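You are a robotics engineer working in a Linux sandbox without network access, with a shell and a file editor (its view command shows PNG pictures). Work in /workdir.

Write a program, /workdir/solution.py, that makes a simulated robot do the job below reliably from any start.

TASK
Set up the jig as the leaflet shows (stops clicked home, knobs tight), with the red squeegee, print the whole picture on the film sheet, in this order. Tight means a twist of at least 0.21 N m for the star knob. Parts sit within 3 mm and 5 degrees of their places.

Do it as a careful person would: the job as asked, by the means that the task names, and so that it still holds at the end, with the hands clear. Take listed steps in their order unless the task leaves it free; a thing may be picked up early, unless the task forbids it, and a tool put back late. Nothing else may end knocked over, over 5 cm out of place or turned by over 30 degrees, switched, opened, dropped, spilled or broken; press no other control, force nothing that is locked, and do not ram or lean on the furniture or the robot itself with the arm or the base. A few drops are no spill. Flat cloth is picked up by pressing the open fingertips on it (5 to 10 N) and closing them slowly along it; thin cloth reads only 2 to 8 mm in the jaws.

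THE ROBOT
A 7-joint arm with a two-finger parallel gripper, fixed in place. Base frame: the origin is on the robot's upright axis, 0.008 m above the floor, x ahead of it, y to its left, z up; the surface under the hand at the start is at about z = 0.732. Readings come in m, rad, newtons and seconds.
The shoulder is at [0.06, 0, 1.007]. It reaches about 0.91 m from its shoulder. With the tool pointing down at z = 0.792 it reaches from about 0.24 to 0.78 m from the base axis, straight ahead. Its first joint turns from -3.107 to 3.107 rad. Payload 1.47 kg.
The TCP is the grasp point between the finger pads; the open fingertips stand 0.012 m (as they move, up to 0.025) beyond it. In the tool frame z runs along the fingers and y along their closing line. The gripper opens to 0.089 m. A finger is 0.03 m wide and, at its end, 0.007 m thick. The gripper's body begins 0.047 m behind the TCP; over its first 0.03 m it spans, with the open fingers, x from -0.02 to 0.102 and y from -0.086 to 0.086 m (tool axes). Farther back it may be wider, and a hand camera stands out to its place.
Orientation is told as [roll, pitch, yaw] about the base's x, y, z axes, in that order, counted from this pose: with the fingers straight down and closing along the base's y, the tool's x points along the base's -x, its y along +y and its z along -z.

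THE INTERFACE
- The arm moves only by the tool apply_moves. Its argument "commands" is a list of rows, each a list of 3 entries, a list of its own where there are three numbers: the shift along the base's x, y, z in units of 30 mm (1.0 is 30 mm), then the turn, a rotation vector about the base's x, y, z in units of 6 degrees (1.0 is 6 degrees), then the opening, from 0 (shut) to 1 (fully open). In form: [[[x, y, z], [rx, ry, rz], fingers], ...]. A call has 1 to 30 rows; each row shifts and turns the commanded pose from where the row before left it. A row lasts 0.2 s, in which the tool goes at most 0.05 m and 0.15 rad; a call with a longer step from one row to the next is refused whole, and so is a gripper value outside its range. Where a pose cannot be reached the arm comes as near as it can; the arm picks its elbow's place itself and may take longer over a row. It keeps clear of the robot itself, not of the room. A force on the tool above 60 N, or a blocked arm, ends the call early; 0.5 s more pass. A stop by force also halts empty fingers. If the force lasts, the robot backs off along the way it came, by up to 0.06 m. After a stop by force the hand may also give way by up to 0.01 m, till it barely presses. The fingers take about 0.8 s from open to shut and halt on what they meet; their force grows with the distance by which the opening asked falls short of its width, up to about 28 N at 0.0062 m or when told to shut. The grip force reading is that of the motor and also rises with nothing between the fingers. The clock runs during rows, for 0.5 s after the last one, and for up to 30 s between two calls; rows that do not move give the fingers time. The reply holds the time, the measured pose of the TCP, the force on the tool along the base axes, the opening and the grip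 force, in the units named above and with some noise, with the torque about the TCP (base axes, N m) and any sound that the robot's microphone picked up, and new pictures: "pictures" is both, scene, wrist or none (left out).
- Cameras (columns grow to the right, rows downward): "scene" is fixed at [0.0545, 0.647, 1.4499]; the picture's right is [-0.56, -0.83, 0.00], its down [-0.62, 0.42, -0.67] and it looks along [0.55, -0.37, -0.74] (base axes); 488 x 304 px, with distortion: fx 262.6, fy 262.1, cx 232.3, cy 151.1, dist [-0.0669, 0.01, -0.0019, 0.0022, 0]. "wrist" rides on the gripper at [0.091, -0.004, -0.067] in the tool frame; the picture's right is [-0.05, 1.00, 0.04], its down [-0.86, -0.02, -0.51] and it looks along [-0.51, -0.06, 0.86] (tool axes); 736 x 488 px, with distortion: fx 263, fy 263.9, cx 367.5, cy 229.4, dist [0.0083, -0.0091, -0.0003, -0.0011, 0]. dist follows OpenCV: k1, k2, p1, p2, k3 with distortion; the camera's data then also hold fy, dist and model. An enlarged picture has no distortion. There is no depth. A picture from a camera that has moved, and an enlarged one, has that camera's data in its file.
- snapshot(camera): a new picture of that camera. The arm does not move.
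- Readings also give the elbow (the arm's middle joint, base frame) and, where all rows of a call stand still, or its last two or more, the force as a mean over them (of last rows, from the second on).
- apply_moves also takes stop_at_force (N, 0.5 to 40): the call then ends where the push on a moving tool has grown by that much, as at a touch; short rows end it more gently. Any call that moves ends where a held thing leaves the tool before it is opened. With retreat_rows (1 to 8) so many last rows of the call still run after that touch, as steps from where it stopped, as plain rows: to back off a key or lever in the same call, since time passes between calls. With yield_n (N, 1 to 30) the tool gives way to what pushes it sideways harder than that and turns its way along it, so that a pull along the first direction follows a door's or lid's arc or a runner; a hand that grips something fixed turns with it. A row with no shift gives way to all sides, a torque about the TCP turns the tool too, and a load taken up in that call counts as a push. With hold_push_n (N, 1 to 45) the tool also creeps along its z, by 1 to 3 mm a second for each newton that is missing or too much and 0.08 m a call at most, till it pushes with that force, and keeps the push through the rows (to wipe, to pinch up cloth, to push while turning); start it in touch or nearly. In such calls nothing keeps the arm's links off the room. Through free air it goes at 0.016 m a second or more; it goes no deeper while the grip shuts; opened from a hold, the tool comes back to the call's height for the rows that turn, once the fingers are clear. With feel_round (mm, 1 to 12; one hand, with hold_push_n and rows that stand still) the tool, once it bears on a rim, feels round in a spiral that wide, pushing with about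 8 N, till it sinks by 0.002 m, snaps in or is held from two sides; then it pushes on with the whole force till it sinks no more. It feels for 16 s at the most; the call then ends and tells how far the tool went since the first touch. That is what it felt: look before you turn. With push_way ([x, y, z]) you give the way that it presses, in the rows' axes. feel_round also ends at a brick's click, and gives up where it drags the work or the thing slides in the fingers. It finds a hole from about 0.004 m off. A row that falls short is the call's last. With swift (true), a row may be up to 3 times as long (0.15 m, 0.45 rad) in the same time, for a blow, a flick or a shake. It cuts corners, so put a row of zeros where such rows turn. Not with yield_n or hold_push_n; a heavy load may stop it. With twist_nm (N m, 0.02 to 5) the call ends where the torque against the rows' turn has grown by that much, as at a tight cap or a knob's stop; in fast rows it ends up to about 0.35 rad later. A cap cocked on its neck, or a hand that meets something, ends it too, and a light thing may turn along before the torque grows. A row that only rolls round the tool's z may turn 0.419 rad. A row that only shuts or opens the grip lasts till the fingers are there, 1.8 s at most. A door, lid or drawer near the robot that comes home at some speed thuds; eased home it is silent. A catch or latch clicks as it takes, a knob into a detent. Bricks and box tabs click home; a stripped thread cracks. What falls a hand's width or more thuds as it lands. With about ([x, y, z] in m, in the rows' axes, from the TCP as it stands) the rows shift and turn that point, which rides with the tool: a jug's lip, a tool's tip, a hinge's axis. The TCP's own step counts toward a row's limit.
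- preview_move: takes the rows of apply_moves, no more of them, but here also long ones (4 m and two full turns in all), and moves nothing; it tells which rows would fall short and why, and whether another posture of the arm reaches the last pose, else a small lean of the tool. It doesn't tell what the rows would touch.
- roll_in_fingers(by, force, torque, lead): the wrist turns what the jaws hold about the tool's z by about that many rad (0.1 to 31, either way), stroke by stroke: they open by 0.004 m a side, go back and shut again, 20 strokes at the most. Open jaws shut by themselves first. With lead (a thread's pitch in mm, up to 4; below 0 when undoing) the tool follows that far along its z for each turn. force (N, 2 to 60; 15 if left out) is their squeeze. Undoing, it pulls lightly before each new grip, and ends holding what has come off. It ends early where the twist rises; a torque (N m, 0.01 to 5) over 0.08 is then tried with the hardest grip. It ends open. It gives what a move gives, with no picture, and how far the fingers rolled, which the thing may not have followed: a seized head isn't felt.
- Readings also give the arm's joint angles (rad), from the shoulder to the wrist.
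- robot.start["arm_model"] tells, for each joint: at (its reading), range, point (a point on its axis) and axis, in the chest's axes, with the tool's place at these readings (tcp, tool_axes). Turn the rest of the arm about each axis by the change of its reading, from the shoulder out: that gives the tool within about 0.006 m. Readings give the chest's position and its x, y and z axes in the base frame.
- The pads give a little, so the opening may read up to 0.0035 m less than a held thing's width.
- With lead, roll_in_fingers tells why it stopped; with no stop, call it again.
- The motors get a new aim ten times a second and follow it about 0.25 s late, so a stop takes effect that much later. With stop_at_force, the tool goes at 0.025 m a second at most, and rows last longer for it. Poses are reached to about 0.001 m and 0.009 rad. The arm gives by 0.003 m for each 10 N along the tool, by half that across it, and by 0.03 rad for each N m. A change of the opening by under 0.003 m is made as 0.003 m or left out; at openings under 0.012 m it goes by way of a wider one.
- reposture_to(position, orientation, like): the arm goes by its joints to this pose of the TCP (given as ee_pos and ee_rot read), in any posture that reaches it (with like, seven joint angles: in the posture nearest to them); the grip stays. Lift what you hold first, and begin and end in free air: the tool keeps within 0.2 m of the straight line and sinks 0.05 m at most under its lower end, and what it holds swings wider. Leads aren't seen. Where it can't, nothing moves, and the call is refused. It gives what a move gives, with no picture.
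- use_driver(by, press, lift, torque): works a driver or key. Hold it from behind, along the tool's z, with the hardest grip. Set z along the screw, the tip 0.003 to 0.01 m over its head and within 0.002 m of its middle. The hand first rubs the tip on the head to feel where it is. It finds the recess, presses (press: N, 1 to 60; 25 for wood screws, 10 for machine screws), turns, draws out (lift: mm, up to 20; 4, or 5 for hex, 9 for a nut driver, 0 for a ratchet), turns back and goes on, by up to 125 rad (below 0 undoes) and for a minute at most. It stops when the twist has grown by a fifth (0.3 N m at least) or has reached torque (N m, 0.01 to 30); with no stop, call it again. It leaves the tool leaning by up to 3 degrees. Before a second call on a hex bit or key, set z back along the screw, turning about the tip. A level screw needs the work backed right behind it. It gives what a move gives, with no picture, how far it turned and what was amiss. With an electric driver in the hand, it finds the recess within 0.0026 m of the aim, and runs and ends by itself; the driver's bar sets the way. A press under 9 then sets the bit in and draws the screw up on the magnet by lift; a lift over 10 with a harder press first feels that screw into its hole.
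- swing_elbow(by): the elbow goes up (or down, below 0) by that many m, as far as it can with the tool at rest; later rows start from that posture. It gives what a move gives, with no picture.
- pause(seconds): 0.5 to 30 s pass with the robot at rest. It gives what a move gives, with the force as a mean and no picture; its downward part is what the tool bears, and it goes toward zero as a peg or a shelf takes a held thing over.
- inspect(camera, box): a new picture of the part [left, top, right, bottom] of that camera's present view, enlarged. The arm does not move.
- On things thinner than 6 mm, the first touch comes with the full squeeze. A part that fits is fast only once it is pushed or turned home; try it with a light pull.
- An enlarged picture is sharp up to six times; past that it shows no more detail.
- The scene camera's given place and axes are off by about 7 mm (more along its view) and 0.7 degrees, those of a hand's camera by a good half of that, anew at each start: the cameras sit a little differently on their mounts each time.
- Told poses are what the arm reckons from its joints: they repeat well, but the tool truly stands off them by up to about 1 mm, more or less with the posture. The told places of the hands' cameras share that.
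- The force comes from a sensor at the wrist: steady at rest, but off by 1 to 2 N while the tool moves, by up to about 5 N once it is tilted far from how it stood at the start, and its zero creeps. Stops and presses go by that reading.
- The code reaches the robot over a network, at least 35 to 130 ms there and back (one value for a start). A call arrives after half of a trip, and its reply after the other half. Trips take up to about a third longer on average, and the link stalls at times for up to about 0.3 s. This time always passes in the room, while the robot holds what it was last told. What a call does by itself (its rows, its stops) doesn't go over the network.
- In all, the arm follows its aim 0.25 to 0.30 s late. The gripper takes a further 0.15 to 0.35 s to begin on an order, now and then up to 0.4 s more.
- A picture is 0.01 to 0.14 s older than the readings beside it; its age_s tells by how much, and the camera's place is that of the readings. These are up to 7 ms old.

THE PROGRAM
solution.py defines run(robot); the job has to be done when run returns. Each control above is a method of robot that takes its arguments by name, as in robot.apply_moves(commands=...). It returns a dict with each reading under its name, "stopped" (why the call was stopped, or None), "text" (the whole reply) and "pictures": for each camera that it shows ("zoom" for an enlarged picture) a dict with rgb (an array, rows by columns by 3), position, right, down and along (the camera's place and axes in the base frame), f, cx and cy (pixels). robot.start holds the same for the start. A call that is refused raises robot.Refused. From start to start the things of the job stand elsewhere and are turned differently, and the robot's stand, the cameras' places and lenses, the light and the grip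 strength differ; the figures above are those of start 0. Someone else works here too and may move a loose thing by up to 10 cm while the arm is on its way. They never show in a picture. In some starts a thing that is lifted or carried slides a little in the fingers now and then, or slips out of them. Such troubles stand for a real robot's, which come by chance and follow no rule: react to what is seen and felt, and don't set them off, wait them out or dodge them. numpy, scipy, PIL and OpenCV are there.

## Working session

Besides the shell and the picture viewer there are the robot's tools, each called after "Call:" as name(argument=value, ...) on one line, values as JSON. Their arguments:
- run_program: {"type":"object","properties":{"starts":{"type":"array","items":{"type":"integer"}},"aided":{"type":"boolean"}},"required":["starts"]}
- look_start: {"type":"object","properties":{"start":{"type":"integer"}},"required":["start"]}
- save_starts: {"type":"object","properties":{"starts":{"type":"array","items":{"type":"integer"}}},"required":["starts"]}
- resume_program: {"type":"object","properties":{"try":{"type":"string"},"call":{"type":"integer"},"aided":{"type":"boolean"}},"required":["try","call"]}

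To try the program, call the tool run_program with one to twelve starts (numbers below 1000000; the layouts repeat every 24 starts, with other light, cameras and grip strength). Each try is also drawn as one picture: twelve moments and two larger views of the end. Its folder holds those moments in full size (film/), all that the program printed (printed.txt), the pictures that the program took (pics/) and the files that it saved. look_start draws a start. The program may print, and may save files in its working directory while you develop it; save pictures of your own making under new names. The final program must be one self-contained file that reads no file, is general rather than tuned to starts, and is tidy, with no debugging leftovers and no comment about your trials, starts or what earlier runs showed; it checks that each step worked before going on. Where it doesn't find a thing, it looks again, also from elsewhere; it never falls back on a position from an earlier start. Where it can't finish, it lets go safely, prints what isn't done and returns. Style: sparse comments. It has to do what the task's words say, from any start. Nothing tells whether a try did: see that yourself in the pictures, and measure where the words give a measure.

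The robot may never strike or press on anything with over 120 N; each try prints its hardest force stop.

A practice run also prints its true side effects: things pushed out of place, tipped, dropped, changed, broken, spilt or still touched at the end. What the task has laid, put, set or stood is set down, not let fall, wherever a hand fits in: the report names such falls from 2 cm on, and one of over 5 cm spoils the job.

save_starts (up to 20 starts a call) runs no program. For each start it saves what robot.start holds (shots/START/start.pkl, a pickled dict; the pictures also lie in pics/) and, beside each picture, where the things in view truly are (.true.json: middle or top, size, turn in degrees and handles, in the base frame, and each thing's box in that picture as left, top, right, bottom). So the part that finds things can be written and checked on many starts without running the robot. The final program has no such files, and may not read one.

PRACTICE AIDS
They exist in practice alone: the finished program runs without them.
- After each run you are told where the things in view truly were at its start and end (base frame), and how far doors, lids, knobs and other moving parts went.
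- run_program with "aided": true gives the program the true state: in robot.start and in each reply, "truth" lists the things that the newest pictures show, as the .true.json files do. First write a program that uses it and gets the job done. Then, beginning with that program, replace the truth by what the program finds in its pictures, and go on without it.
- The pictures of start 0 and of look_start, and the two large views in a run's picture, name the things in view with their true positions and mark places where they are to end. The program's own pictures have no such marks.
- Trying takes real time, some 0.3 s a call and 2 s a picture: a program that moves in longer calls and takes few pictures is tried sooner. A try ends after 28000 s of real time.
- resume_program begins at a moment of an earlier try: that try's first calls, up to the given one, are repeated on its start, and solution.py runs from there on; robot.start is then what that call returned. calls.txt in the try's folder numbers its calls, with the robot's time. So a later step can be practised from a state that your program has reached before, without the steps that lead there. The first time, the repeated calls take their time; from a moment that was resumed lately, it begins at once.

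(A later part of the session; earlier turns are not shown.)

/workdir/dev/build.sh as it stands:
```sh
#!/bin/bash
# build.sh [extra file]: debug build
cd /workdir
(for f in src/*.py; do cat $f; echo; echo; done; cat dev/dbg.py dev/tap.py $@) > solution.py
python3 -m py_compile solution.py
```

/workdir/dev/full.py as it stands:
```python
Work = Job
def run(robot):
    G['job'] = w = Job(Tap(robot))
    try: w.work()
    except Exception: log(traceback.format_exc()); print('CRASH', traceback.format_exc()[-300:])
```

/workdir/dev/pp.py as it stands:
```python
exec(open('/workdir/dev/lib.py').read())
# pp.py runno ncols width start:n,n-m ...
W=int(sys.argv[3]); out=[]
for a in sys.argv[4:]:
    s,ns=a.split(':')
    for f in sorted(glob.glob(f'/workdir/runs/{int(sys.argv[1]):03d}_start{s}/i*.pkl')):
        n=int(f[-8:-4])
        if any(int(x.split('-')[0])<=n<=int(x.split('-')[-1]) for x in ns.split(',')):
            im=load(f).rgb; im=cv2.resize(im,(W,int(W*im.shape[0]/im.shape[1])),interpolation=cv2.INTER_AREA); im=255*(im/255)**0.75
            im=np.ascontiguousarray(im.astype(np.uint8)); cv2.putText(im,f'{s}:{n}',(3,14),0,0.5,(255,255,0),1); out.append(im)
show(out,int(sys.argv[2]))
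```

```bash
cd /workdir; ls -d runs/05[1-9]*; grep -n "STEP\|FAILED\|screw\|knob top\|slip_on" runs/056_start134/log.txt | cut -c1-210 | head -70
```

```text
runs/056_start134
2:STEP 12 knob 1
20:342 617s fit_knob/mount/put_round/slip_on/press/through  command=8 stop_at=4 p [ 82.5 125.   76.8] r [0.002, 0.251, -2.62] F [ 0.9 -0.3  0.5] T [0.03 0.   0.02] w29.2 g28.0 q [ 0.5  0.2 -0.   2.3  0.   0.4 -
21:slip_on -0.0011017386620150171
22:343 618s fit_knob/mount/put_round/slip_on/is_caught/through  command=3 p [ 82.6 125.   76.8] r [0.002, 0.252, -2.616] F [-1.7  1.6  0.7] T [0.04 0.02 0.01] w29.2 g28.0 q [ 0.5  0.2 -0.   2.3  0.   0.4 -0. ] 
23:344 620s fit_knob/mount/put_round/slip_on/is_caught/through  command=4 p [ 82.5 125.1  76.8] r [0.003, 0.251, -2.621] F [ 1.5 -3.7  0.5] T [0.02 0.04 0.04] w29.2 g27.4 q [ 0.5  0.2 -0.   2.3  0.   0.4 -0. ] 
24:345 621s fit_knob/mount/put_round/slip_on/is_caught/through  command=1 p [ 82.5 125.   76.8] r [0.002, 0.251, -2.62] F [ 0.7 -0.7  0.1] T [0.03 0.03 0.  ] w29.2 g27.9 q [ 0.5  0.2 -0.   2.3  0.   0.4 -0. ]
37:356 646s fit_knob/tighten/screw roll_in_fingers by=4.189 lead=1.0 torque=0.3 p [ 85.2 126.5  73. ] r [0.002, 0.004, 1.576] F [ 0.3 -0.6 -0.2] T [0.1  0.06 0.01] w43.6 g0.1 q [ 0.8  0.4 -0.3  2.   0.1  0.8  2
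41:360 664s fit_knob/tighten/screw roll_in_fingers by=4.189 lead=1.0 torque=0.3 p [ 85.2 126.8  72.2] r [0.0, 0.0, 1.569] F [ 0.4 -0.6 -0.2] T [0.1  0.06 0.01] w43.6 g0.2 q [ 0.7  0.3 -0.2  2.   0.1  0.8  2. ] 
45:364 682s fit_knob/tighten/screw roll_in_fingers by=4.189 lead=1.0 torque=0.3 p [ 85.3 126.2  72.2] r [0.0, 0.0, 1.569] F [ 0.3 -0.8 -0.5] T [0.11 0.04 0.03] w43.6 g0.0 q [ 0.7  0.3 -0.2  2.   0.1  0.8  2. ] 
49:368 699s fit_knob/tighten/screw roll_in_fingers by=4.189 lead=1.0 torque=0.3 p [ 85.  126.2  71.1] r [-0.005, -0.005, 1.572] F [ 0.4 -0.6 -0.3] T [0.09 0.07 0.02] w43.6 g0.0 q [ 0.6  0.3 -0.1  2.   0.1  0.8 
53:372 717s fit_knob/tighten/screw roll_in_fingers by=4.189 lead=1.0 torque=0.3 p [ 85.2 126.   71.5] r [0.002, 0.002, 1.578] F [ 0.2 -0.8 -0.3] T [0.11 0.03 0.02] w43.6 g0.1 q [ 0.6  0.3 -0.1  2.   0.1  0.8  2
57:376 734s fit_knob/tighten/screw roll_in_fingers by=4.189 lead=1.0 torque=0.3 p [ 85.1 126.1  69.8] r [0.002, 0.002, 1.566] F [ 0.5 -0.7 -0.4] T [0.11 0.07 0.02] w43.6 g0.1 q [ 0.6  0.4 -0.1  2.   0.1  0.8  2
61:380 752s fit_knob/tighten/screw roll_in_fingers by=4.189 lead=1.0 torque=0.3 p [ 85.3 126.1  69. ] r [0.002, 0.003, 1.576] F [ 0.3 -0.9 -0.5] T [0.13 0.06 0.01] w43.6 g0.2 q [ 0.6  0.4 -0.1  2.   0.1  0.8  2
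65:384 770s fit_knob/tighten/screw roll_in_fingers by=4.189 lead=1.0 torque=0.3 p [ 85.1 125.6  69.1] r [-0.003, -0.004, 1.569] F [ 0.1 -0.7 -0.3] T [0.11 0.03 0.03] w43.6 g0.0 q [ 0.6  0.3 -0.1  2.   0.1  0.8 
69:388 794s fit_knob/tighten/screw roll_in_fingers by=4.189 lead=1.0 torque=0.3 p [ 85.2 126.4  69.5] r [-0.002, 0.0, -2.798] F [ 0.4 -0.6 -0.4] T [0.09 0.07 0.03] w43.6 g0.0 q [ 0.3  0.4  0.2  2.  -0.1  0.8  0
77:knob top -0.0003000229179253022
78:STEP 13 knob 2
97:410 834s fit_knob/mount/put_round/slip_on/press/through  command=8 stop_at=4 p [-83.1 129.9  76.8] r [0.002, -0.248, -2.098] F [ 0.1 -0.5  0.2] T [ 0.06 -0.05  0.  ] w29.2 g27.9 q [ 0.6  0.1  0.1  2.3 -0.1  
98:slip_on -0.0009999639402425986
99:411 835s fit_knob/mount/put_round/slip_on/is_caught/through  command=3 p [-83.1 129.9  76.8] r [0.0, -0.248, -2.096] F [-2.4  2.3 -0.4] T [ 0.06 -0.05 -0.04] w29.2 g28.0 q [ 0.6  0.1  0.1  2.3 -0.1  1.  -0.2
100:412 836s fit_knob/mount/put_round/slip_on/is_caught/through  command=4 p [-83.2 129.9  76.8] r [0.004, -0.246, -2.1] F [ 3.9 -1.4 -1.4] T [ 0.04 -0.05  0.04] w29.2 g28.2 q [ 0.6  0.1  0.1  2.3 -0.1  1.  -0.
101:413 837s fit_knob/mount/put_round/slip_on/is_caught/through  command=1 p [-83.1 129.9  76.8] r [0.002, -0.246, -2.1] F [ 2.   1.2 -1.5] T [ 0.06 -0.03 -0.01] w29.2 g27.6 q [ 0.6  0.1  0.1  2.3 -0.1  1.  -0.
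114:424 862s fit_knob/tighten/screw roll_in_fingers by=4.189 lead=1.0 torque=0.3 p [-84.9 127.2  73.6] r [0.002, -0.002, 2.091] F [ 0.2 -1.  -0.4] T [0.15 0.02 0.03] w43.6 g0.1 q [ 0.5 -0.1  0.2  2.5  0.   0.7 
118:428 879s fit_knob/tighten/screw roll_in_fingers by=4.189 lead=1.0 torque=0.3 p [-85.1 127.2  72.6] r [-0.002, 0.002, 2.089] F [ 0.3 -0.9 -0.1] T [0.11 0.05 0.01] w43.6 g0.0 q [ 0.4 -0.1  0.3  2.5  0.   0.7 
122:432 896s fit_knob/tighten/screw roll_in_fingers by=4.189 lead=1.0 torque=0.3 p [-84.2 126.8  71.7] r [-0.007, -0.002, 2.082] F [ 0.1 -0.6 -0.7] T [0.09 0.03 0.01] w43.6 g0.0 q [ 0.4 -0.1  0.3  2.5  0.   0.7
126:436 914s fit_knob/tighten/screw roll_in_fingers by=4.189 lead=1.0 torque=0.3 p [-84.4 125.9  71.3] r [-0.004, 0.0, 2.094] F [ 0.2 -0.5 -0.7] T [0.06 0.02 0.02] w43.6 g0.1 q [ 0.4 -0.1  0.4  2.5  0.   0.7  1
130:440 931s fit_knob/tighten/screw roll_in_fingers by=4.189 lead=1.0 torque=0.3 p [-84.8 127.3  70.5] r [-0.007, 0.0, 2.086] F [ 0.3 -0.6 -0.8] T [0.08 0.04 0.03] w43.6 g0.1 q [ 0.3 -0.1  0.4  2.5  0.   0.7  1
134:444 949s fit_knob/tighten/screw roll_in_fingers by=4.189 lead=1.0 torque=0.3 p [-84.7 126.7  70.4] r [0.0, 0.002, 2.091] F [ 0.2 -0.4 -0.5] T [0.06 0.02 0.02] w43.6 g0.1 q [ 0.3 -0.1  0.4  2.5  0.   0.7  1.
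138:448 966s fit_knob/tighten/screw roll_in_fingers by=4.189 lead=1.0 torque=0.3 p [-84.7 127.1  69.6] r [-0.002, 0.007, 2.089] F [-0.2 -0.8 -0.6] T [ 0.11 -0.04  0.02] w43.6 g0.1 q [ 0.3 -0.1  0.4  2.5  0.   0
142:452 984s fit_knob/tighten/screw roll_in_fingers by=4.189 lead=1.0 torque=0.3 p [-84.9 127.1  69.1] r [0.002, 0.0, 2.089] F [ 0.3 -0.5 -0.4] T [0.08 0.03 0.02] w43.6 g0.2 q [ 0.3 -0.1  0.4  2.5  0.   0.7  1.
146:456 1009s fit_knob/tighten/screw roll_in_fingers by=4.189 lead=1.0 torque=0.3 p [-84.6 127.1  68.9] r [-0.002, 0.002, -2.328] F [ 0.6 -0.3 -0.5] T [0.04 0.07 0.02] w43.6 g0.0 q [ 0.4 -0.1  0.3  2.5  0.   0.
154:knob top -2.2917925224241742e-08
155:STEP 14 knob 3
174:478 1050s fit_knob/mount/put_round/slip_on/press/through  command=8 stop_at=4 p [  88.4 -126.9   86.1] r [-0.002, -0.25, -3.139] F [ 0.2 -0.7  0.1] T [0.06 0.03 0.  ] w29.2 g27.4 q [-0.   0.3  0.   2.   0. 
175:479 1068s fit_knob/mount/put_round/slip_on/push/through  command=3 hold_pu=6 push_wa=[0, 0, -1] feel_ro=4 p [  89.9 -124.5   86.6] r [-0.003, -0.253, -3.133] F [-1.8  0.1  5.6] T [0.16 0.07 0.  ] w29.2 g28.
176:slip_on 0.008599912218376637
177:480 1084s fit_knob/mount/put_round/slip_on/push/through  command=3 hold_pu=12 push_wa=[0, 0, -1] feel_ro=7 p [  84.7 -127.8   85.7] r [0.011, -0.239, 3.124] F [ 2.6 -8.5  9.7] T [-0.1  -0.05 -0.03] w29.2 g2
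178:slip_on 0.0076999122183766255
179:FAILED fit_knob the knob did not go on
213:510 1133s fit_knob/mount/put_round/slip_on/press/through  command=8 stop_at=4 p [  88.9 -127.2   85.9] r [0.001, -0.251, -3.141] F [ 0.1 -0.8  0.3] T [0.07 0.07 0.  ] w29.2 g28.2 q [-0.   0.3  0.   2.  -0. 
214:511 1150s fit_knob/mount/put_round/slip_on/push/through  command=3 hold_pu=6 push_wa=[0, 0, -1] feel_ro=4 p [  86.6 -120.9   86.8] r [0.003, -0.253, -3.14] F [-2.7 -4.4  6.7] T [0.05 0.08 0.01] w29.2 g28.0 
215:slip_on 0.009199674849152406
216:512 1167s fit_knob/mount/put_round/slip_on/push/through  command=3 hold_pu=12 push_wa=[0, 0, -1] feel_ro=7 p [  79.8 -117.2   86.7] r [0.004, -0.248, 3.107] F [ 1.8 -3.2  8.8] T [0.09 0.1  0.  ] w29.2 g27.6
217:slip_on 0.009099674849152417
218:FAILED fit_knob the knob did not go on
252:542 1215s fit_knob/mount/put_round/slip_on/press/through  command=8 stop_at=4 p [  88.  -127.2   85.6] r [0.0, -0.246, 3.138] F [-0.2 -0.9  0.3] T [ 0.07  0.03 -0.01] w29.2 g27.3 q [-0.   0.3  0.   2.  -0. 
253:543 1232s fit_knob/mount/put_round/slip_on/push/through  command=3 hold_pu=6 push_wa=[0, 0, -1] feel_ro=4 p [  85.9 -122.    86.6] r [0.004, -0.253, -3.137] F [-3.4 -4.2  8.6] T [0.01 0.16 0.02] w29.2 g27.4
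254:slip_on 0.00890116237891414
255:544 1249s fit_knob/mount/put_round/slip_on/push/through  command=3 hold_pu=12 push_wa=[0, 0, -1] feel_ro=7 p [  81.8 -125.9   85.9] r [0.007, -0.237, 3.07] F [ 3.3 -6.2  8. ] T [-0.09 -0.04 -0.03] w29.2 g28
256:slip_on 0.008201162378914106
257:FAILED fit_knob the knob did not go on
291:574 1297s fit_knob/mount/put_round/slip_on/press/through  command=8 stop_at=4 p [  88.6 -127.3   85.9] r [0.0, -0.258, 3.138] F [-0.1 -0.9  0.3] T [ 0.06  0.02 -0.01] w29.2 g27.7 q [-0.   0.3  0.   2.   0. 
292:575 1314s fit_knob/mount/put_round/slip_on/push/through  command=3 hold_pu=6 push_wa=[0, 0, -1] feel_ro=4 p [  87.  -122.6   86.8] r [0.007, -0.257, -3.14] F [-3.7 -5.3  9.3] T [0.01 0.16 0.03] w29.2 g27.8 
293:slip_on 0.008898847684715161
294:576 1331s fit_knob/mount/put_round/slip_on/push/through  command=3 hold_pu=12 push_wa=[0, 0, -1] feel_ro=7 p [  80.  -117.5   86.7] r [0.004, -0.25, 3.084] F [-0.2 -3.8 11. ] T [0.08 0.19 0.03] w29.2 g27.7 
295:slip_on 0.008798847684715172
296:FAILED fit_knob the knob did not go on
330:606 1379s fit_knob/mount/put_round/slip_on/press/through  command=8 stop_at=4 p [  88.6 -126.9   85.4] r [0.002, -0.253, 3.14] F [ 0.2 -0.9  0.4] T [ 0.08  0.05 -0.01] w29.2 g27.9 q [-0.   0.3  0.   2.  -0.
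331:607 1396s fit_knob/mount/put_round/slip_on/push/through  command=3 hold_pu=6 push_wa=[0, 0, -1] feel_ro=4 p [  84.9 -124.3   86.1] r [0.003, -0.25, -3.138] F [-0.6 -4.4  7. ] T [ 0.1   0.06 -0.02] w29.2 g27
332:slip_on 0.00870000000093063
333:608 1413s fit_knob/mount/put_round/slip_on/push/through  command=3 hold_pu=12 push_wa=[0, 0, -1] feel_ro=7 p [  79.1 -122.8   86.3] r [0.007, -0.243, 3.131] F [ 1.2 -7.3 10.8] T [-0.07  0.08  0.02] w29.2 g2
334:slip_on 0.008900000000930608
335:FAILED fit_knob the knob did not go on
369:638 1461s fit_knob/mount/put_round/slip_on/press/through  command=8 stop_at=4 p [  88.9 -127.1   85.6] r [0.005, -0.25, 3.14] F [ 0.2 -0.6  0.2] T [0.05 0.03 0.  ] w29.2 g28.2 q [-0.   0.3  0.   2.  -0.   1
370:639 1478s fit_knob/mount/put_round/slip_on/push/through  command=3 hold_pu=6 push_wa=[0, 0, -1] feel_ro=4 p [  90.6 -127.8   85.6] r [0.0, -0.249, -3.14] F [ 1.5 -0.5  1.8] T [ 0.09  0.04 -0.02] w29.2 g27.7
371:slip_on 0.00800078523667569
372:640 1495s fit_knob/mount/put_round/slip_on/push/through  command=3 hold_pu=12 push_wa=[0, 0, -1] feel_ro=7 p [  85.1 -132.8   84.1] r [0.017, -0.243, -3.124] F [  1.9 -11.4   9.2] T [-0.23 -0.    0.  ] w29.
373:slip_on 0.0065007852366756325
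374:FAILED fit_knob the knob did not go on
408:670 1543s fit_knob/mount/put_round/slip_on/press/through  command=8 stop_at=4 p [  88.2 -127.2   85.6] r [0.005, -0.25, 3.14] F [ 0.7 -0.5  0.2] T [0.04 0.06 0.  ] w29.2 g28.2 q [-0.   0.3  0.   2.  -0.   1
```

```bash
cd /workdir && sed -n '36,41p;66,70p' runs/056_start134/log.txt | sed 's/F \[.*T \[[^]]*\]//' | cut -c1-290; cat dev/track.py | head -20; python3 dev/track.py 056_start134 bar 0 500 | head; python3 dev/track.py 050_start134 bar 280 500 | head
```

```text
355 636s fit_knob/tighten/through  command=8 stop_at=6 p [ 85.1 126.8  73.3] r [0.0, 0.002, -0.522]  w44.6 g0.2 q [ 0.5  0.3  0.   2.  -0.   0.8 -2.1]
356 646s fit_knob/tighten/screw roll_in_fingers by=4.189 lead=1.0 torque=0.3 p [ 85.2 126.5  73. ] r [0.002, 0.004, 1.576]  w43.6 g0.1 q [ 0.8  0.4 -0.3  2.   0.1  0.8  2. ] mean force: [0.15, -0.29, -0.19] fingers rolled: 4.189 strokes: 2
357 647s fit_knob/tighten/jaws  command=1 p [ 85.2 126.5  73.1] r [0.002, 0.004, 1.576]  w43.6 g0.0 q [ 0.8  0.4 -0.3  2.   0.1  0.8  2. ] mean force: [0.36, -0.53, -0.2]
358 653s fit_knob/tighten/through  command=30 p [ 84.8 126.4  72.7] r [-0.002, -0.005, -0.525]  w43.6 g0.1 q [ 0.2  0.4  0.3  2.  -0.2  0.8 -2. ]
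359 654s fit_knob/tighten/through  command=1 p [ 85.3 126.1  72.7] r [-0.001, -0.005, -0.524]  w43.6 g0.0 q [ 0.2  0.4  0.3  2.  -0.2  0.8 -2. ] mean force: [0.44, -0.71, -0.38]
360 664s fit_knob/tighten/screw roll_in_fingers by=4.189 lead=1.0 torque=0.3 p [ 85.2 126.8  72.2] r [0.0, 0.0, 1.569]  w43.6 g0.2 q [ 0.7  0.3 -0.2  2.   0.1  0.8  2. ] mean force: [0.28, -0.49, -0.19] fingers rolled: 4.189 strokes: 2
385 770s fit_knob/tighten/jaws  command=1 p [ 85.1 125.6  69. ] r [-0.003, -0.004, 1.569]  w43.6 g0.1 q [ 0.6  0.3 -0.1  2.   0.1  0.8  2. ] mean force: [0.17, -0.78, -0.31]
386 777s fit_knob/tighten/through  command=30 p [ 84.9 126.5  69.1] r [-0.002, 0.0, -0.515]  w43.6 g0.1 q [-0.   0.4  0.5  2.  -0.3  0.8 -1.9]
387 778s fit_knob/tighten/through  command=1 p [ 85.  126.9  69.5] r [-0.002, 0.0, -0.518]  w43.6 g0.1 q [-0.   0.4  0.5  2.  -0.3  0.8 -1.9] mean force: [0.32, -0.65, -0.49]
388 794s fit_knob/tighten/screw roll_in_fingers by=4.189 lead=1.0 torque=0.3 p [ 85.2 126.4  69.5] r [-0.002, 0.0, -2.798]  w43.6 g0.0 q [ 0.3  0.4  0.2  2.  -0.1  0.8  0.2] mean force: [0.29, -0.48, -0.34] fingers rolled: 2.862 strokes: 3 stopped: the twist at the wrist rose to the torque
389 796s fit_knob/tighten/rise/through  command=5 p [ 85.2 126.6  99.4] r [-0.002, 0.0, -2.798]  w43.6 g0.0 q [ 0.3  0.3  0.2  2.  -0.1  0.9  0.2] mean force: [0.28, -0.57, -0.37]
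# track.py run name from to : true pose (jig frame) of things whose name has that word, when it changes
import pickle,glob,numpy as np,sys
run,name,a,b=sys.argv[1:5]; seen=[]
for f in sorted(glob.glob(f'/workdir/runs/{run}/i*.pkl')):
    n=int(f[-8:-4])
    if not int(a)<=n<=int(b): continue
    d=pickle.load(open(f,'rb')); p,R=d['jig']
    for t in d['truth'] or []:
        if name in t['name']:
            c=((np.array(t['centre'])-p)@R*1000).round()
            if all(np.abs(c-s).max()>1.5 for s in seen): seen.append(c); print(n,d['who'][-24:],c,t['tilt'])
331 put_round/find/look_down [ -1. 127.  36.] 10
331 put_round/find/look_down [  -1. -127.   38.] 12
351 t_knob/mount/sits/fit_at [  -1. -127.   40.] 12
399 put_round/find/look_down [ -1. 127.  32.] 1
399 put_round/find/look_down [  -1. -127.   45.] 14
281 mount/sits [ -59. -328.  -13.] 0
281 mount/sits [ 101. -484.  -13.] 0
295 t/put_bar/carry/has_slid [  0. 126.  72.] 0
302 mount/sits [  1. 127.  32.] 0
317 t/put_bar/carry/has_slid [   1. -128.   72.] 0
325 mount/sits [  -1. -127.   32.] 0
```

```bash
cd /workdir && python3 dev/track.py 056_start134 screen 0 500 | head -4; python3 dev/track.py 056_start134 stop 0 500 | head -5;  python3 dev/track.py 050_start134 screen 0 500 | head; python3 dev/track.py 050_start134 stop 0 500 | head; grep -c "" runs/056_start134/calls.txt; diff <(head -328 runs/050_start134/calls.txt) <(head -328 runs/056_start134/calls.txt) | cut -c1-200 | head -6; python3 dev/pp.py 056 3 480 134:331,351,399
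```

```text
331 put_round/find/look_down [-1. -2. 22.] 3
399 put_round/find/look_down [-1.  0. 23.] 4
331 put_round/find/look_down [153.  60.  11.] 0
331 put_round/find/look_down [142. -78.   8.] 89
3 jig/views_from/look_down [475. 517. 761.] 0
24 survey/find_leaflet [ 40. 390.  -5.] 0
189 ut_screen/carry/has_slid [-3. -3. 78.] 0
197 mount/sits [ 0.  0. 15.] 0
3 jig/views_from/look_down [ 465. -110.  756.] 90
3 jig/views_from/look_down [621.  26. 756.] 90
10 vey/find_jig/views_round [646. -87. 756.] 90
24 survey/find_leaflet [  30. -237.  -10.] 90
24 survey/find_leaflet [ 211. -213.  -10.] 90
24 survey/find_leaflet [ 186. -100.  -10.] 90
75 fit_stop/mount/sits [154.  61.  12.] 0
106 put_round/find/look_down [ -98. -547.  -10.] 89
128 fit_stop/mount/sits [153. -59.  12.] 0
166 fit_stop/mount/sits [  0. 123.  12.] 0
778
64,65c64,65
< 64 122.1 s apply_moves
< 65 123.5 s apply_moves
---
> 64 122.0 s apply_moves
> 65 123.4 s apply_moves
```

View /workdir/v/a.png

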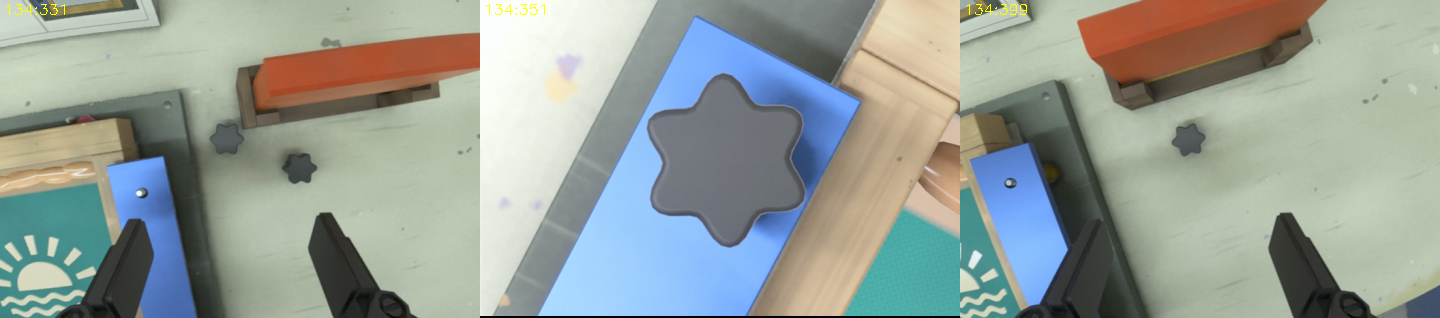

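```bash
cd /workdir && rm -rf src_050b && python3 dev/final.py /tmp/clean.py && dev/build.sh dev/full.py && cp -r src src_057 && df -h /workdir | tail -1
```

```text
undefined set()
unused []
lines 2162 longest 136
/dev/vda        252G  9.8G   72G  12% /
```

Call:
run_program(starts=[127,128,129,134,2020,2015,2032,2033,2060,2093,2017,2096], aided=true)

```text
start 127: the program ran to its end; ended at 1712 s after 715 calls; force stops 0; side effects: none; picture: runs/057_start127/film.png
truly, at the start (base frame, m): teal printing screen middle [0.198, 0.696, 0.745], turned 118.0 degrees; brass spacer middle [0.646, 0.14, 0.746], turned -58.0 degrees; brass spacer middle [0.685, 0.385, 0.746], turned 111.0 degrees; brass spacer middle [0.532, 0.076, 0.746], turned 137.0 degrees; brass spacer middle [0.537, 0.275, 0.746], turned -93.0 degrees; clamp bar middle [0.663, 0.049, 0.737], turned -35.0 degrees; clamp bar middle [0.79, 0.061, 0.737], turned -45.0 degrees; register stop middle [0.444, 0.092, 0.74], turned -156.0 degrees; register stop middle [0.582, 0.09, 0.74], turned -81.0 degrees; register stop middle [0.207, 0.311, 0.74], turned 143.0 degrees; star knob middle [0.574, 0.308, 0.745], turned 96.0 degrees; star knob middle [0.56, 0.172, 0.745], turned 79.0 degrees; star knob middle [0.814, 0.27, 0.745], turned 111.0 degrees; star knob middle [0.464, 0.186, 0.745], turned 106.0 degrees; red squeegee middle [0.692, 0.273, 0.789], turned -44.0 degrees; film sheet middle [0.37, 0.372, 0.75], its own corners [[0.233, 0.352, 0.75], [0.355, 0.234, 0.75], [0.508, 0.392, 0.75], [0.386, 0.51, 0.75]], 100% lying open
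truly, at the end (base frame, m): teal printing screen middle [0.376, 0.378, 0.765], turned -44.0 degrees; clamp bar middle [0.285, 0.466, 0.781], turned -44.0 degrees; clamp bar middle [0.467, 0.29, 0.781], turned -44.0 degrees; register stop middle [0.44, 0.53, 0.761], turned 135.0 degrees; register stop middle [0.526, 0.446, 0.761], turned -102.0 degrees; star knob middle [0.226, 0.405, 0.799], turned 15.0 degrees; star knob middle [0.526, 0.35, 0.799], turned 76.0 degrees; star knob middle [0.408, 0.228, 0.799], turned -134.0 degrees; star knob middle [0.344, 0.527, 0.799], turned 163.0 degrees; red squeegee middle [0.692, 0.273, 0.789], turned -44.0 degrees; film sheet middle [0.37, 0.372, 0.75], its own corners [[0.233, 0.352, 0.75], [0.355, 0.234, 0.75], [0.508, 0.392, 0.75], [0.386, 0.51, 0.75]], 100% lying open
The jig is set up and the picture is printed.

start 128: the program ran to its end; ended at 1594 s after 667 calls; force stops 0; side effects: none; picture: runs/057_start128/film.png
truly, at the start (base frame, m): teal printing screen middle [0.157, 0.604, 0.762], turned -10.0 degrees; brass spacer middle [0.503, 0.119, 0.763], turned 90.0 degrees; brass spacer middle [0.492, 0.174, 0.763], turned 7.0 degrees; brass spacer middle [0.588, 0.163, 0.763], turned -83.0 degrees; brass spacer middle [0.623, 0.226, 0.763], turned -149.0 degrees; clamp bar middle [0.647, 0.063, 0.754], turned -51.0 degrees; clamp bar middle [0.725, 0.008, 0.754], turned -68.0 degrees; register stop middle [0.663, 0.233, 0.757], turned -154.0 degrees; register stop middle [0.803, -0.035, 0.757], turned 97.0 degrees; register stop middle [0.53, 0.203, 0.757], turned -69.0 degrees; star knob middle [0.604, 0.422, 0.762], turned -73.0 degrees; star knob middle [0.594, 0.471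, 0.762], turned -173.0 degrees; star knob middle [0.732, 0.312, 0.762], turned 147.0 degrees; star knob middle [0.404, 0.105, 0.762], turned 53.0 degrees; red squeegee middle [0.712, 0.241, 0.806], turned -45.0 degrees; film sheet middle [0.391, 0.343, 0.767], its own corners [[0.253, 0.324, 0.767], [0.374, 0.205, 0.767], [0.529, 0.362, 0.767], [0.407, 0.481, 0.767]], 100% lying open
truly, at the end (base frame, m): teal printing screen middle [0.396, 0.349, 0.782], turned -44.0 degrees; clamp bar middle [0.306, 0.439, 0.798], turned -44.0 degrees; clamp bar middle [0.487, 0.261, 0.798], turned -45.0 degrees; register stop middle [0.461, 0.5, 0.778], turned -39.0 degrees; register stop middle [0.547, 0.416, 0.778], turned -78.0 degrees; star knob middle [0.547, 0.32, 0.816], turned -84.0 degrees; star knob middle [0.246, 0.377, 0.816], turned -164.0 degrees; star knob middle [0.427, 0.199, 0.816], turned -46.0 degrees; star knob middle [0.366, 0.498, 0.816], turned 14.0 degrees; red squeegee middle [0.713, 0.241, 0.806], turned -45.0 degrees; film sheet middle [0.391, 0.343, 0.767], its own corners [[0.253, 0.324, 0.767], [0.374, 0.205, 0.767], [0.529, 0.362, 0.767], [0.407, 0.481, 0.767]], 100% lying open; leaflet middle [0.703, 0.593, 0.889], turned -41.0 degrees
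The jig is set up and the picture is printed.

start 129: the program ran to its end; ended at 1868 s after 839 calls; force stops 0; side effects: none; picture: runs/057_start129/film.png
truly, at the start (base frame, m): teal printing screen middle [0.476, 0.335, 0.762], turned -165.0 degrees; brass spacer middle [0.253, -0.28, 0.763], turned 32.0 degrees; brass spacer middle [0.376, -0.326, 0.763], turned -34.0 degrees; brass spacer middle [0.462, -0.33, 0.763], turned 93.0 degrees; brass spacer middle [0.632, -0.171, 0.763], turned -160.0 degrees; clamp bar middle [0.349, -0.457, 0.754], turned -97.0 degrees; clamp bar middle [0.353, -0.534, 0.754], turned -98.0 degrees; register stop middle [0.473, -0.266, 0.758], turned -127.0 degrees; register stop middle [0.26, -0.585, 0.758], turned 16.0 degrees; register stop middle [0.461, -0.372, 0.758], turned -158.0 degrees; star knob middle [0.632, -0.467, 0.763], turned -152.0 degrees; star knob middle [0.308, -0.388, 0.763], turned -27.0 degrees; star knob middle [0.401, -0.593, 0.763], turned 65.0 degrees; star knob middle [0.623, -0.415, 0.763], turned 107.0 degrees; red squeegee middle [0.528, -0.392, 0.807], turned -95.0 degrees; film sheet middle [0.399, -0.081, 0.768], its own corners [[0.297, 0.013, 0.768], [0.283, -0.156, 0.768], [0.502, -0.174, 0.768], [0.516, -0.005, 0.768]], 100% lying open
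truly, at the end (base frame, m): teal printing screen middle [0.408, -0.082, 0.782], turned -94.0 degrees; clamp bar middle [0.419, 0.045, 0.799], turned -95.0 degrees; clamp bar middle [0.398, -0.208, 0.799], turned -95.0 degrees; register stop middle [0.555, -0.154, 0.779], turned -30.0 degrees; register stop middle [0.565, -0.034, 0.779], turned -5.0 degrees; star knob middle [0.482, -0.215, 0.817], turned -156.0 degrees; star knob middle [0.502, 0.038, 0.817], turned -4.0 degrees; star knob middle [0.312, -0.201, 0.817], turned 85.0 degrees; star knob middle [0.333, 0.052, 0.817], turned 166.0 degrees; red squeegee middle [0.528, -0.391, 0.807], turned -95.0 degrees; film sheet middle [0.399, -0.081, 0.768], its own corners [[0.297, 0.013, 0.768], [0.283, -0.156, 0.768], [0.502, -0.174, 0.768], [0.516, -0.005, 0.768]], 100% lying open; leaflet middle [0.801, -0.17, 0.88], turned -101.0 degrees
The jig is set up and the picture is printed.

start 134: the program ran to its end; ended at 1627 s after 671 calls; force stops 0; side effects: none; picture: runs/057_start134/film.png
truly, at the start (base frame, m): teal printing screen middle [0.475, 0.517, 0.761], turned -11.0 degrees; brass spacer middle [0.419, -0.106, 0.762], turned -72.0 degrees; brass spacer middle [0.451, -0.311, 0.762], turned -16.0 degrees; brass spacer middle [0.313, -0.059, 0.762], turned 15.0 degrees; brass spacer middle [0.308, -0.336, 0.762], turned 71.0 degrees; clamp bar middle [0.376, -0.201, 0.753], turned -113.0 degrees; clamp bar middle [0.536, -0.358, 0.753], turned -85.0 degrees; register stop middle [0.465, -0.11, 0.756], turned -167.0 degrees; register stop middle [0.621, 0.026, 0.756], turned -81.0 degrees; star knob middle [0.548, -0.071, 0.761], turned 20.0 degrees; star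 knob middle [0.713, -0.131, 0.761], turned -52.0 degrees; star knob middle [0.272, -0.073, 0.761], turned 61.0 degrees; star knob middle [0.509, -0.136, 0.761], turned -96.0 degrees; red squeegee middle [0.579, -0.174, 0.805], turned -90.0 degrees; film sheet middle [0.427, 0.127, 0.766], its own corners [[0.317, 0.212, 0.766], [0.317, 0.042, 0.766], [0.537, 0.042, 0.766], [0.537, 0.212, 0.766]], 100% lying open
truly, at the end (base frame, m): teal printing screen middle [0.435, 0.127, 0.781], turned -90.0 degrees; clamp bar middle [0.435, 0.255, 0.798], turned -90.0 degrees; clamp bar middle [0.434, 0.0, 0.798], turned -89.0 degrees; register stop middle [0.588, 0.186, 0.777], turned -120.0 degrees; register stop middle [0.588, 0.066, 0.777], turned 113.0 degrees; star knob middle [0.52, 0.254, 0.815], turned 84.0 degrees; star knob middle [0.35, 0.0, 0.815], turned -103.0 degrees; star knob middle [0.52, 0.0, 0.815], turned 121.0 degrees; star knob middle [0.35, 0.254, 0.815], turned 121.0 degrees; red squeegee middle [0.579, -0.174, 0.805], turned -90.0 degrees; film sheet middle [0.427, 0.127, 0.766], its own corners [[0.317, 0.212, 0.766], [0.317, 0.042, 0.766], [0.537, 0.042, 0.766], [0.537, 0.212, 0.766]], 100% lying open; leaflet middle [0.773, 0.177, 0.878], turned -93.0 degrees
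The jig is set up and the picture is printed.

start 2020: the program ran to its end; ended at 1696 s after 689 calls; force stops 0; side effects: none; picture: runs/057_start2020/film.png
truly, at the start (base frame, m): teal printing screen middle [0.072, 0.71, 0.746], turned -69.0 degrees; brass spacer middle [0.403, 0.147, 0.747], turned 42.0 degrees; brass spacer middle [0.592, 0.461, 0.747], turned -28.0 degrees; brass spacer middle [0.717, 0.233, 0.747], turned 23.0 degrees; brass spacer middle [0.702, 0.382, 0.747], turned -81.0 degrees; clamp bar middle [0.548, 0.184, 0.738], turned -63.0 degrees; clamp bar middle [0.728, 0.146, 0.738], turned -52.0 degrees; register stop middle [0.536, 0.257, 0.741], turned -28.0 degrees; register stop middle [0.605, 0.096, 0.741], turned 102.0 degrees; register stop middle [0.427, 0.308, 0.741], turned 66.0 degrees; star knob middle [0.672, 0.423, 0.746], turned -54.0 degrees; star knob middle [0.652, 0.16, 0.746], turned 128.0 degrees; star knob middle [0.524, 0.38, 0.746], turned -56.0 degrees; star knob middle [0.501, 0.318, 0.746], turned -162.0 degrees; red squeegee middle [0.639, 0.358, 0.79], turned -40.0 degrees; film sheet middle [0.311, 0.435, 0.752], its own corners [[0.175, 0.406, 0.751], [0.305, 0.296, 0.752], [0.447, 0.464, 0.751], [0.317, 0.574, 0.752]], 100% lying open
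truly, at the end (base frame, m): teal printing screen middle [0.316, 0.442, 0.766], turned -40.0 degrees; clamp bar middle [0.219, 0.524, 0.783], turned -40.0 degrees; clamp bar middle [0.414, 0.36, 0.783], turned -40.0 degrees; register stop middle [0.37, 0.597, 0.762], turned -70.0 degrees; register stop middle [0.461, 0.52, 0.762], turned -58.0 degrees; star knob middle [0.468, 0.424, 0.8], turned -9.0 degrees; star knob middle [0.358, 0.294, 0.8], turned 106.0 degrees; star knob middle [0.164, 0.458, 0.8], turned -70.0 degrees; star knob middle [0.274, 0.588, 0.8], turned -160.0 degrees; red squeegee middle [0.639, 0.358, 0.79], turned -40.0 degrees; film sheet middle [0.311, 0.435, 0.752], its own corners [[0.175, 0.406, 0.751], [0.305, 0.296, 0.752], [0.447, 0.464, 0.751], [0.317, 0.574, 0.752]], 100% lying open; leaflet middle [0.595, 0.711, 0.87], turned -47.0 degrees
The jig is set up and the picture is printed.

start 2015: the program ran to its end; ended at 1579 s after 656 calls; force stops 0; side effects: none; picture: runs/057_start2015/film.png
truly, at the start (base frame, m): teal printing screen middle [0.109, 0.613, 0.744], turned -8.0 degrees; brass spacer middle [0.469, 0.118, 0.745], turned 143.0 degrees; brass spacer middle [0.686, 0.328, 0.745], turned 127.0 degrees; brass spacer middle [0.717, 0.061, 0.745], turned -138.0 degrees; brass spacer middle [0.466, 0.028, 0.745], turned -91.0 degrees; clamp bar middle [0.557, -0.012, 0.736], turned -39.0 degrees; clamp bar middle [0.717, -0.087, 0.736], turned 109.0 degrees; register stop middle [0.565, 0.17, 0.739], turned 45.0 degrees; register stop middle [0.551, 0.237, 0.739], turned -156.0 degrees; star knob middle [0.522, 0.161, 0.744], turned 144.0 degrees; star knob middle [0.59, 0.123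, 0.744], turned 88.0 degrees; star knob middle [0.678, -0.013, 0.744], turned -5.0 degrees; star knob middle [0.609, 0.343, 0.744], turned -138.0 degrees; red squeegee middle [0.659, 0.196, 0.788], turned -48.0 degrees; film sheet middle [0.346, 0.319, 0.75], its own corners [[0.207, 0.31, 0.75], [0.32, 0.182, 0.75], [0.485, 0.328, 0.75], [0.372, 0.456, 0.75]], 100% lying open
truly, at the end (base frame, m): teal printing screen middle [0.352, 0.324, 0.764], turned -48.0 degrees; clamp bar middle [0.268, 0.42, 0.781], turned -48.0 degrees; clamp bar middle [0.436, 0.23, 0.781], turned 131.0 degrees; register stop middle [0.427, 0.471, 0.76], turned 160.0 degrees; register stop middle [0.507, 0.381, 0.76], turned -15.0 degrees; star knob middle [0.331, 0.476, 0.798], turned 132.0 degrees; star knob middle [0.5, 0.286, 0.798], turned 132.0 degrees; star knob middle [0.373, 0.173, 0.798], turned 11.0 degrees; star knob middle [0.204, 0.363, 0.798], turned -115.0 degrees; red squeegee middle [0.66, 0.196, 0.788], turned -49.0 degrees; film sheet middle [0.346, 0.319, 0.75], its own corners [[0.207, 0.31, 0.75], [0.32, 0.182, 0.75], [0.485, 0.328, 0.75], [0.372, 0.456, 0.75]], 100% lying open; leaflet middle [0.606, 0.611, 0.86], turned -36.0 degrees
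The jig is set up and the picture is printed.

start 2032: the program ran to its end; ended at 1543 s after 628 calls; force stops 0; side effects: none; picture: runs/057_start2032/film.png
truly, at the start (base frame, m): teal printing screen middle [0.463, 0.589, 0.753], turned -69.0 degrees; brass spacer middle [0.707, -0.092, 0.754], turned -171.0 degrees; brass spacer middle [0.329, -0.021, 0.754], turned 3.0 degrees; brass spacer middle [0.591, -0.09, 0.754], turned -88.0 degrees; brass spacer middle [0.401, -0.006, 0.754], turned -159.0 degrees; clamp bar middle [0.445, -0.122, 0.745], turned -98.0 degrees; clamp bar middle [0.461, -0.213, 0.745], turned -88.0 degrees; register stop middle [0.486, 0.031, 0.748], turned -66.0 degrees; register stop middle [0.367, -0.045, 0.748], turned 40.0 degrees; register stop middle [0.371, -0.281, 0.748], turned -96.0 degrees; star knob middle [0.663, 0.1, 0.753], turned 103.0 degrees; star knob middle [0.537, 0.007, 0.753], turned -15.0 degrees; star knob middle [0.408, 0.039, 0.753], turned 166.0 degrees; star knob middle [0.63, -0.238, 0.753], turned -115.0 degrees; red squeegee middle [0.636, -0.027, 0.797], turned -87.0 degrees; film sheet middle [0.47, 0.266, 0.759], its own corners [[0.356, 0.346, 0.759], [0.364, 0.176, 0.759], [0.584, 0.186, 0.759], [0.576, 0.356, 0.759]], 100% lying open
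truly, at the end (base frame, m): teal printing screen middle [0.478, 0.267, 0.773], turned -87.0 degrees; clamp bar middle [0.473, 0.393, 0.79], turned -88.0 degrees; clamp bar middle [0.484, 0.139, 0.79], turned -88.0 degrees; register stop middle [0.628, 0.333, 0.769], turned -118.0 degrees; register stop middle [0.634, 0.213, 0.769], turned -53.0 degrees; star knob middle [0.387, 0.389, 0.807], turned 59.0 degrees; star knob middle [0.569, 0.143, 0.807], turned -28.0 degrees; star knob middle [0.557, 0.397, 0.807], turned -147.0 degrees; star knob middle [0.399, 0.136, 0.807], turned -119.0 degrees; red squeegee middle [0.637, -0.026, 0.797], turned -87.0 degrees; film sheet middle [0.47, 0.266, 0.759], its own corners [[0.356, 0.346, 0.759], [0.364, 0.176, 0.759], [0.584, 0.186, 0.759], [0.576, 0.356, 0.759]], 100% lying open; leaflet middle [0.831, 0.412, 0.876], turned -70.0 degrees
The jig is set up and the picture is printed.

start 2033: the program ran to its end; ended at 1607 s after 685 calls; force stops 0; side effects: none; picture: runs/057_start2033/film.png
truly, at the start (base frame, m): teal printing screen middle [0.131, 0.659, 0.755], turned 132.0 degrees; brass spacer middle [0.425, 0.181, 0.756], turned 65.0 degrees; brass spacer middle [0.481, 0.299, 0.756], turned 62.0 degrees; brass spacer middle [0.323, 0.118, 0.756], turned 98.0 degrees; brass spacer middle [0.462, 0.153, 0.756], turned -109.0 degrees; clamp bar middle [0.546, 0.083, 0.747], turned -50.0 degrees; clamp bar middle [0.623, 0.058, 0.747], turned -42.0 degrees; register stop middle [0.54, 0.509, 0.75], turned -30.0 degrees; register stop middle [0.561, 0.429, 0.75], turned 56.0 degrees; register stop middle [0.732, 0.034, 0.75], turned -123.0 degrees; star knob middle [0.478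, 0.205, 0.755], turned 162.0 degrees; star knob middle [0.579, 0.187, 0.755], turned -31.0 degrees; star knob middle [0.532, 0.338, 0.755], turned -168.0 degrees; star knob middle [0.53, 0.21, 0.755], turned 98.0 degrees; red squeegee middle [0.629, 0.282, 0.799], turned -42.0 degrees; film sheet middle [0.303, 0.367, 0.761], its own corners [[0.167, 0.341, 0.76], [0.294, 0.228, 0.761], [0.44, 0.393, 0.76], [0.313, 0.505, 0.761]], 100% lying open
truly, at the end (base frame, m): teal printing screen middle [0.309, 0.373, 0.775], turned -42.0 degrees; clamp bar middle [0.214, 0.458, 0.792], turned -42.0 degrees; clamp bar middle [0.404, 0.289, 0.792], turned -42.0 degrees; register stop middle [0.366, 0.527, 0.771], turned -37.0 degrees; register stop middle [0.455, 0.448, 0.771], turned -65.0 degrees; star knob middle [0.27, 0.521, 0.809], turned 163.0 degrees; star knob middle [0.347, 0.225, 0.809], turned 13.0 degrees; star knob middle [0.157, 0.393, 0.809], turned 133.0 degrees; star knob middle [0.46, 0.352, 0.809], turned 138.0 degrees; red squeegee middle [0.629, 0.282, 0.799], turned -42.0 degrees; film sheet middle [0.303, 0.367, 0.761], its own corners [[0.167, 0.341, 0.76], [0.294, 0.228, 0.761], [0.44, 0.393, 0.76], [0.313, 0.505, 0.761]], 100% lying open
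The jig is set up and the picture is printed.

start 2060: the program ran to its end; ended at 1596 s after 647 calls; force stops 0; side effects: none; picture: runs/057_start2060/film.png
truly, at the start (base frame, m): teal printing screen middle [0.474, 0.338, 0.756], turned 151.0 degrees; brass spacer middle [0.386, -0.461, 0.757], turned 19.0 degrees; brass spacer middle [0.381, -0.355, 0.757], turned -39.0 degrees; brass spacer middle [0.361, -0.328, 0.757], turned -88.0 degrees; brass spacer middle [0.487, -0.318, 0.757], turned 132.0 degrees; clamp bar middle [0.428, -0.394, 0.748], turned -69.0 degrees; clamp bar middle [0.488, -0.552, 0.748], turned -87.0 degrees; register stop middle [0.478, -0.242, 0.752], turned -75.0 degrees; register stop middle [0.313, -0.33, 0.752], turned 177.0 degrees; register stop middle [0.36, -0.273, 0.752], turned 41.0 degrees; star knob middle [0.737, -0.188, 0.757], turned 83.0 degrees; star knob middle [0.551, -0.313, 0.757], turned -17.0 degrees; star knob middle [0.409, -0.241, 0.757], turned -159.0 degrees; red squeegee middle [0.634, -0.311, 0.801], turned -87.0 degrees; film sheet middle [0.466, -0.019, 0.762], its own corners [[0.352, 0.06, 0.762], [0.361, -0.109, 0.762], [0.58, -0.098, 0.762], [0.572, 0.071, 0.762]], 100% lying open
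truly, at the end (base frame, m): teal printing screen middle [0.475, -0.018, 0.776], turned -87.0 degrees; clamp bar middle [0.469, 0.109, 0.793], turned -87.0 degrees; clamp bar middle [0.481, -0.145, 0.793], turned -87.0 degrees; register stop middle [0.624, 0.049, 0.772], turned 53.0 degrees; register stop middle [0.63, -0.071, 0.772], turned -110.0 degrees; star knob middle [0.383, 0.104, 0.811], turned 103.0 degrees; star knob middle [0.565, -0.141, 0.811], turned 90.0 degrees; star knob middle [0.396, -0.15, 0.811], turned 145.0 degrees; star knob middle [0.553, 0.113, 0.811], turned -119.0 degrees; red squeegee middle [0.634, -0.312, 0.801], turned -87.0 degrees; film sheet middle [0.466, -0.019, 0.762], its own corners [[0.352, 0.06, 0.762], [0.361, -0.109, 0.762], [0.58, -0.098, 0.762], [0.572, 0.071, 0.762]], 100% lying open; leaflet middle [0.824, 0.073, 0.876], turned -74.0 degrees
The jig is set up and the picture is printed.

start 2093: the program ran to its end; ended at 1747 s after 721 calls; force stops 0; side effects: none; picture: runs/057_start2093/film.png
truly, at the start (base frame, m): teal printing screen middle [0.013, 0.747, 0.744], turned -132.0 degrees; brass spacer middle [0.467, 0.151, 0.745], turned -30.0 degrees; brass spacer middle [0.608, 0.007, 0.745], turned -100.0 degrees; brass spacer middle [0.546, 0.431, 0.745], turned 141.0 degrees; brass spacer middle [0.401, 0.213, 0.745], turned -116.0 degrees; clamp bar middle [0.565, 0.182, 0.736], turned -45.0 degrees; clamp bar middle [0.659, 0.163, 0.736], turned -51.0 degrees; register stop middle [0.44, 0.299, 0.74], turned 124.0 degrees; register stop middle [0.355, 0.209, 0.74], turned 160.0 degrees; register stop middle [0.662, 0.397, 0.74], turned 58.0 degrees; star knob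 middle [0.355, 0.168, 0.745], turned -136.0 degrees; star knob middle [0.469, 0.264, 0.745], turned -88.0 degrees; star knob middle [0.407, 0.273, 0.745], turned 37.0 degrees; star knob middle [0.523, 0.316, 0.745], turned -132.0 degrees; red squeegee middle [0.63, 0.351, 0.789], turned -39.0 degrees; film sheet middle [0.301, 0.423, 0.75], its own corners [[0.166, 0.392, 0.75], [0.297, 0.284, 0.75], [0.437, 0.454, 0.75], [0.305, 0.562, 0.75]], 100% lying open
truly, at the end (base frame, m): teal printing screen middle [0.306, 0.43, 0.764], turned -39.0 degrees; clamp bar middle [0.208, 0.51, 0.781], turned -40.0 degrees; clamp bar middle [0.405, 0.35, 0.781], turned -40.0 degrees; register stop middle [0.45, 0.51, 0.76], turned -92.0 degrees; register stop middle [0.357, 0.586, 0.76], turned -17.0 degrees; star knob middle [0.351, 0.283, 0.799], turned 141.0 degrees; star knob middle [0.458, 0.414, 0.799], turned -75.0 degrees; star knob middle [0.262, 0.575, 0.799], turned 111.0 degrees; star knob middle [0.154, 0.444, 0.799], turned -159.0 degrees; red squeegee middle [0.63, 0.352, 0.789], turned -39.0 degrees; film sheet middle [0.301, 0.423, 0.75], its own corners [[0.166, 0.392, 0.75], [0.297, 0.284, 0.75], [0.437, 0.454, 0.75], [0.305, 0.562, 0.75]], 100% lying open; leaflet middle [0.562, 0.654, 0.862], turned -41.0 degrees
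The jig is set up and the picture is printed.

start 2017: the program ran to its end; ended at 1652 s after 663 calls; force stops 0; side effects: none; picture: runs/057_start2017/film.png
truly, at the start (base frame, m): teal printing screen middle [0.556, 0.544, 0.762], turned -3.0 degrees; brass spacer middle [0.552, -0.195, 0.763], turned -121.0 degrees; brass spacer middle [0.482, -0.368, 0.763], turned -81.0 degrees; brass spacer middle [0.685, -0.064, 0.763], turned 177.0 degrees; brass spacer middle [0.52, -0.097, 0.763], turned 80.0 degrees; clamp bar middle [0.782, -0.122, 0.754], turned -176.0 degrees; clamp bar middle [0.681, -0.347, 0.754], turned 75.0 degrees; register stop middle [0.447, -0.116, 0.758], turned -34.0 degrees; register stop middle [0.63, -0.118, 0.758], turned 166.0 degrees; register stop middle [0.589, -0.128, 0.758], turned 38.0 degrees; star knob middle [0.626, -0.406, 0.763], turned 105.0 degrees; star knob middle [0.454, -0.181, 0.763], turned -128.0 degrees; star knob middle [0.614, -0.192, 0.763], turned 169.0 degrees; star knob middle [0.679, -0.154, 0.763], turned -23.0 degrees; red squeegee middle [0.734, -0.168, 0.807], turned -88.0 degrees; film sheet middle [0.569, 0.126, 0.768], its own corners [[0.456, 0.206, 0.768], [0.463, 0.036, 0.768], [0.683, 0.045, 0.768], [0.676, 0.215, 0.768]], 100% lying open
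truly, at the end (base frame, m): teal printing screen middle [0.577, 0.125, 0.782], turned -88.0 degrees; clamp bar middle [0.573, 0.253, 0.799], turned 93.0 degrees; clamp bar middle [0.582, 0.0, 0.799], turned 92.0 degrees; register stop middle [0.728, 0.192, 0.778], turned -113.0 degrees; register stop middle [0.733, 0.072, 0.778], turned 97.0 degrees; star knob middle [0.497, -0.004, 0.817], turned 122.0 degrees; star knob middle [0.657, 0.256, 0.817], turned -119.0 degrees; star knob middle [0.667, 0.002, 0.817], turned -118.0 degrees; star knob middle [0.487, 0.25, 0.817], turned -147.0 degrees; red squeegee middle [0.735, -0.168, 0.807], turned -88.0 degrees; film sheet middle [0.569, 0.126, 0.768], its own corners [[0.456, 0.206, 0.768], [0.463, 0.036, 0.768], [0.683, 0.045, 0.768], [0.676, 0.215, 0.768]], 100% lying open; leaflet middle [0.947, 0.172, 0.879], turned -78.0 degrees
The jig is set up and the picture is printed.

start 2096: the program ran to its end; ended at 1612 s after 670 calls; force stops 0; side effects: none; picture: runs/057_start2096/film.png
truly, at the start (base frame, m): teal printing screen middle [0.157, 0.604, 0.762], turned -10.0 degrees; brass spacer middle [0.503, 0.119, 0.763], turned 90.0 degrees; brass spacer middle [0.492, 0.174, 0.763], turned 7.0 degrees; brass spacer middle [0.588, 0.163, 0.763], turned -83.0 degrees; brass spacer middle [0.623, 0.226, 0.763], turned -149.0 degrees; clamp bar middle [0.647, 0.063, 0.754], turned -51.0 degrees; clamp bar middle [0.725, 0.008, 0.754], turned -68.0 degrees; register stop middle [0.663, 0.233, 0.757], turned -154.0 degrees; register stop middle [0.803, -0.035, 0.757], turned 97.0 degrees; register stop middle [0.53, 0.203, 0.757], turned -69.0 degrees; star knob middle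 [0.604, 0.422, 0.762], turned -73.0 degrees; star knob middle [0.594, 0.471, 0.762], turned -173.0 degrees; star knob middle [0.732, 0.312, 0.762], turned 147.0 degrees; star knob middle [0.404, 0.105, 0.762], turned 53.0 degrees; red squeegee middle [0.712, 0.241, 0.806], turned -45.0 degrees; film sheet middle [0.391, 0.343, 0.767], its own corners [[0.253, 0.324, 0.767], [0.374, 0.205, 0.767], [0.529, 0.362, 0.767], [0.407, 0.481, 0.767]], 100% lying open
truly, at the end (base frame, m): teal printing screen middle [0.397, 0.349, 0.782], turned -45.0 degrees; clamp bar middle [0.306, 0.438, 0.798], turned -44.0 degrees; clamp bar middle [0.487, 0.26, 0.798], turned -44.0 degrees; register stop middle [0.461, 0.5, 0.778], turned -47.0 degrees; register stop middle [0.547, 0.416, 0.778], turned -75.0 degrees; star knob middle [0.547, 0.32, 0.816], turned -84.0 degrees; star knob middle [0.246, 0.377, 0.816], turned -173.0 degrees; star knob middle [0.427, 0.199, 0.816], turned -45.0 degrees; star knob middle [0.366, 0.498, 0.816], turned 15.0 degrees; red squeegee middle [0.713, 0.241, 0.806], turned -44.0 degrees; film sheet middle [0.391, 0.343, 0.767], its own corners [[0.253, 0.324, 0.767], [0.374, 0.205, 0.767], [0.529, 0.362, 0.767], [0.407, 0.481, 0.767]], 100% lying open; leaflet middle [0.703, 0.593, 0.889], turned -41.0 degrees
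The jig is set up and the picture is printed.
```

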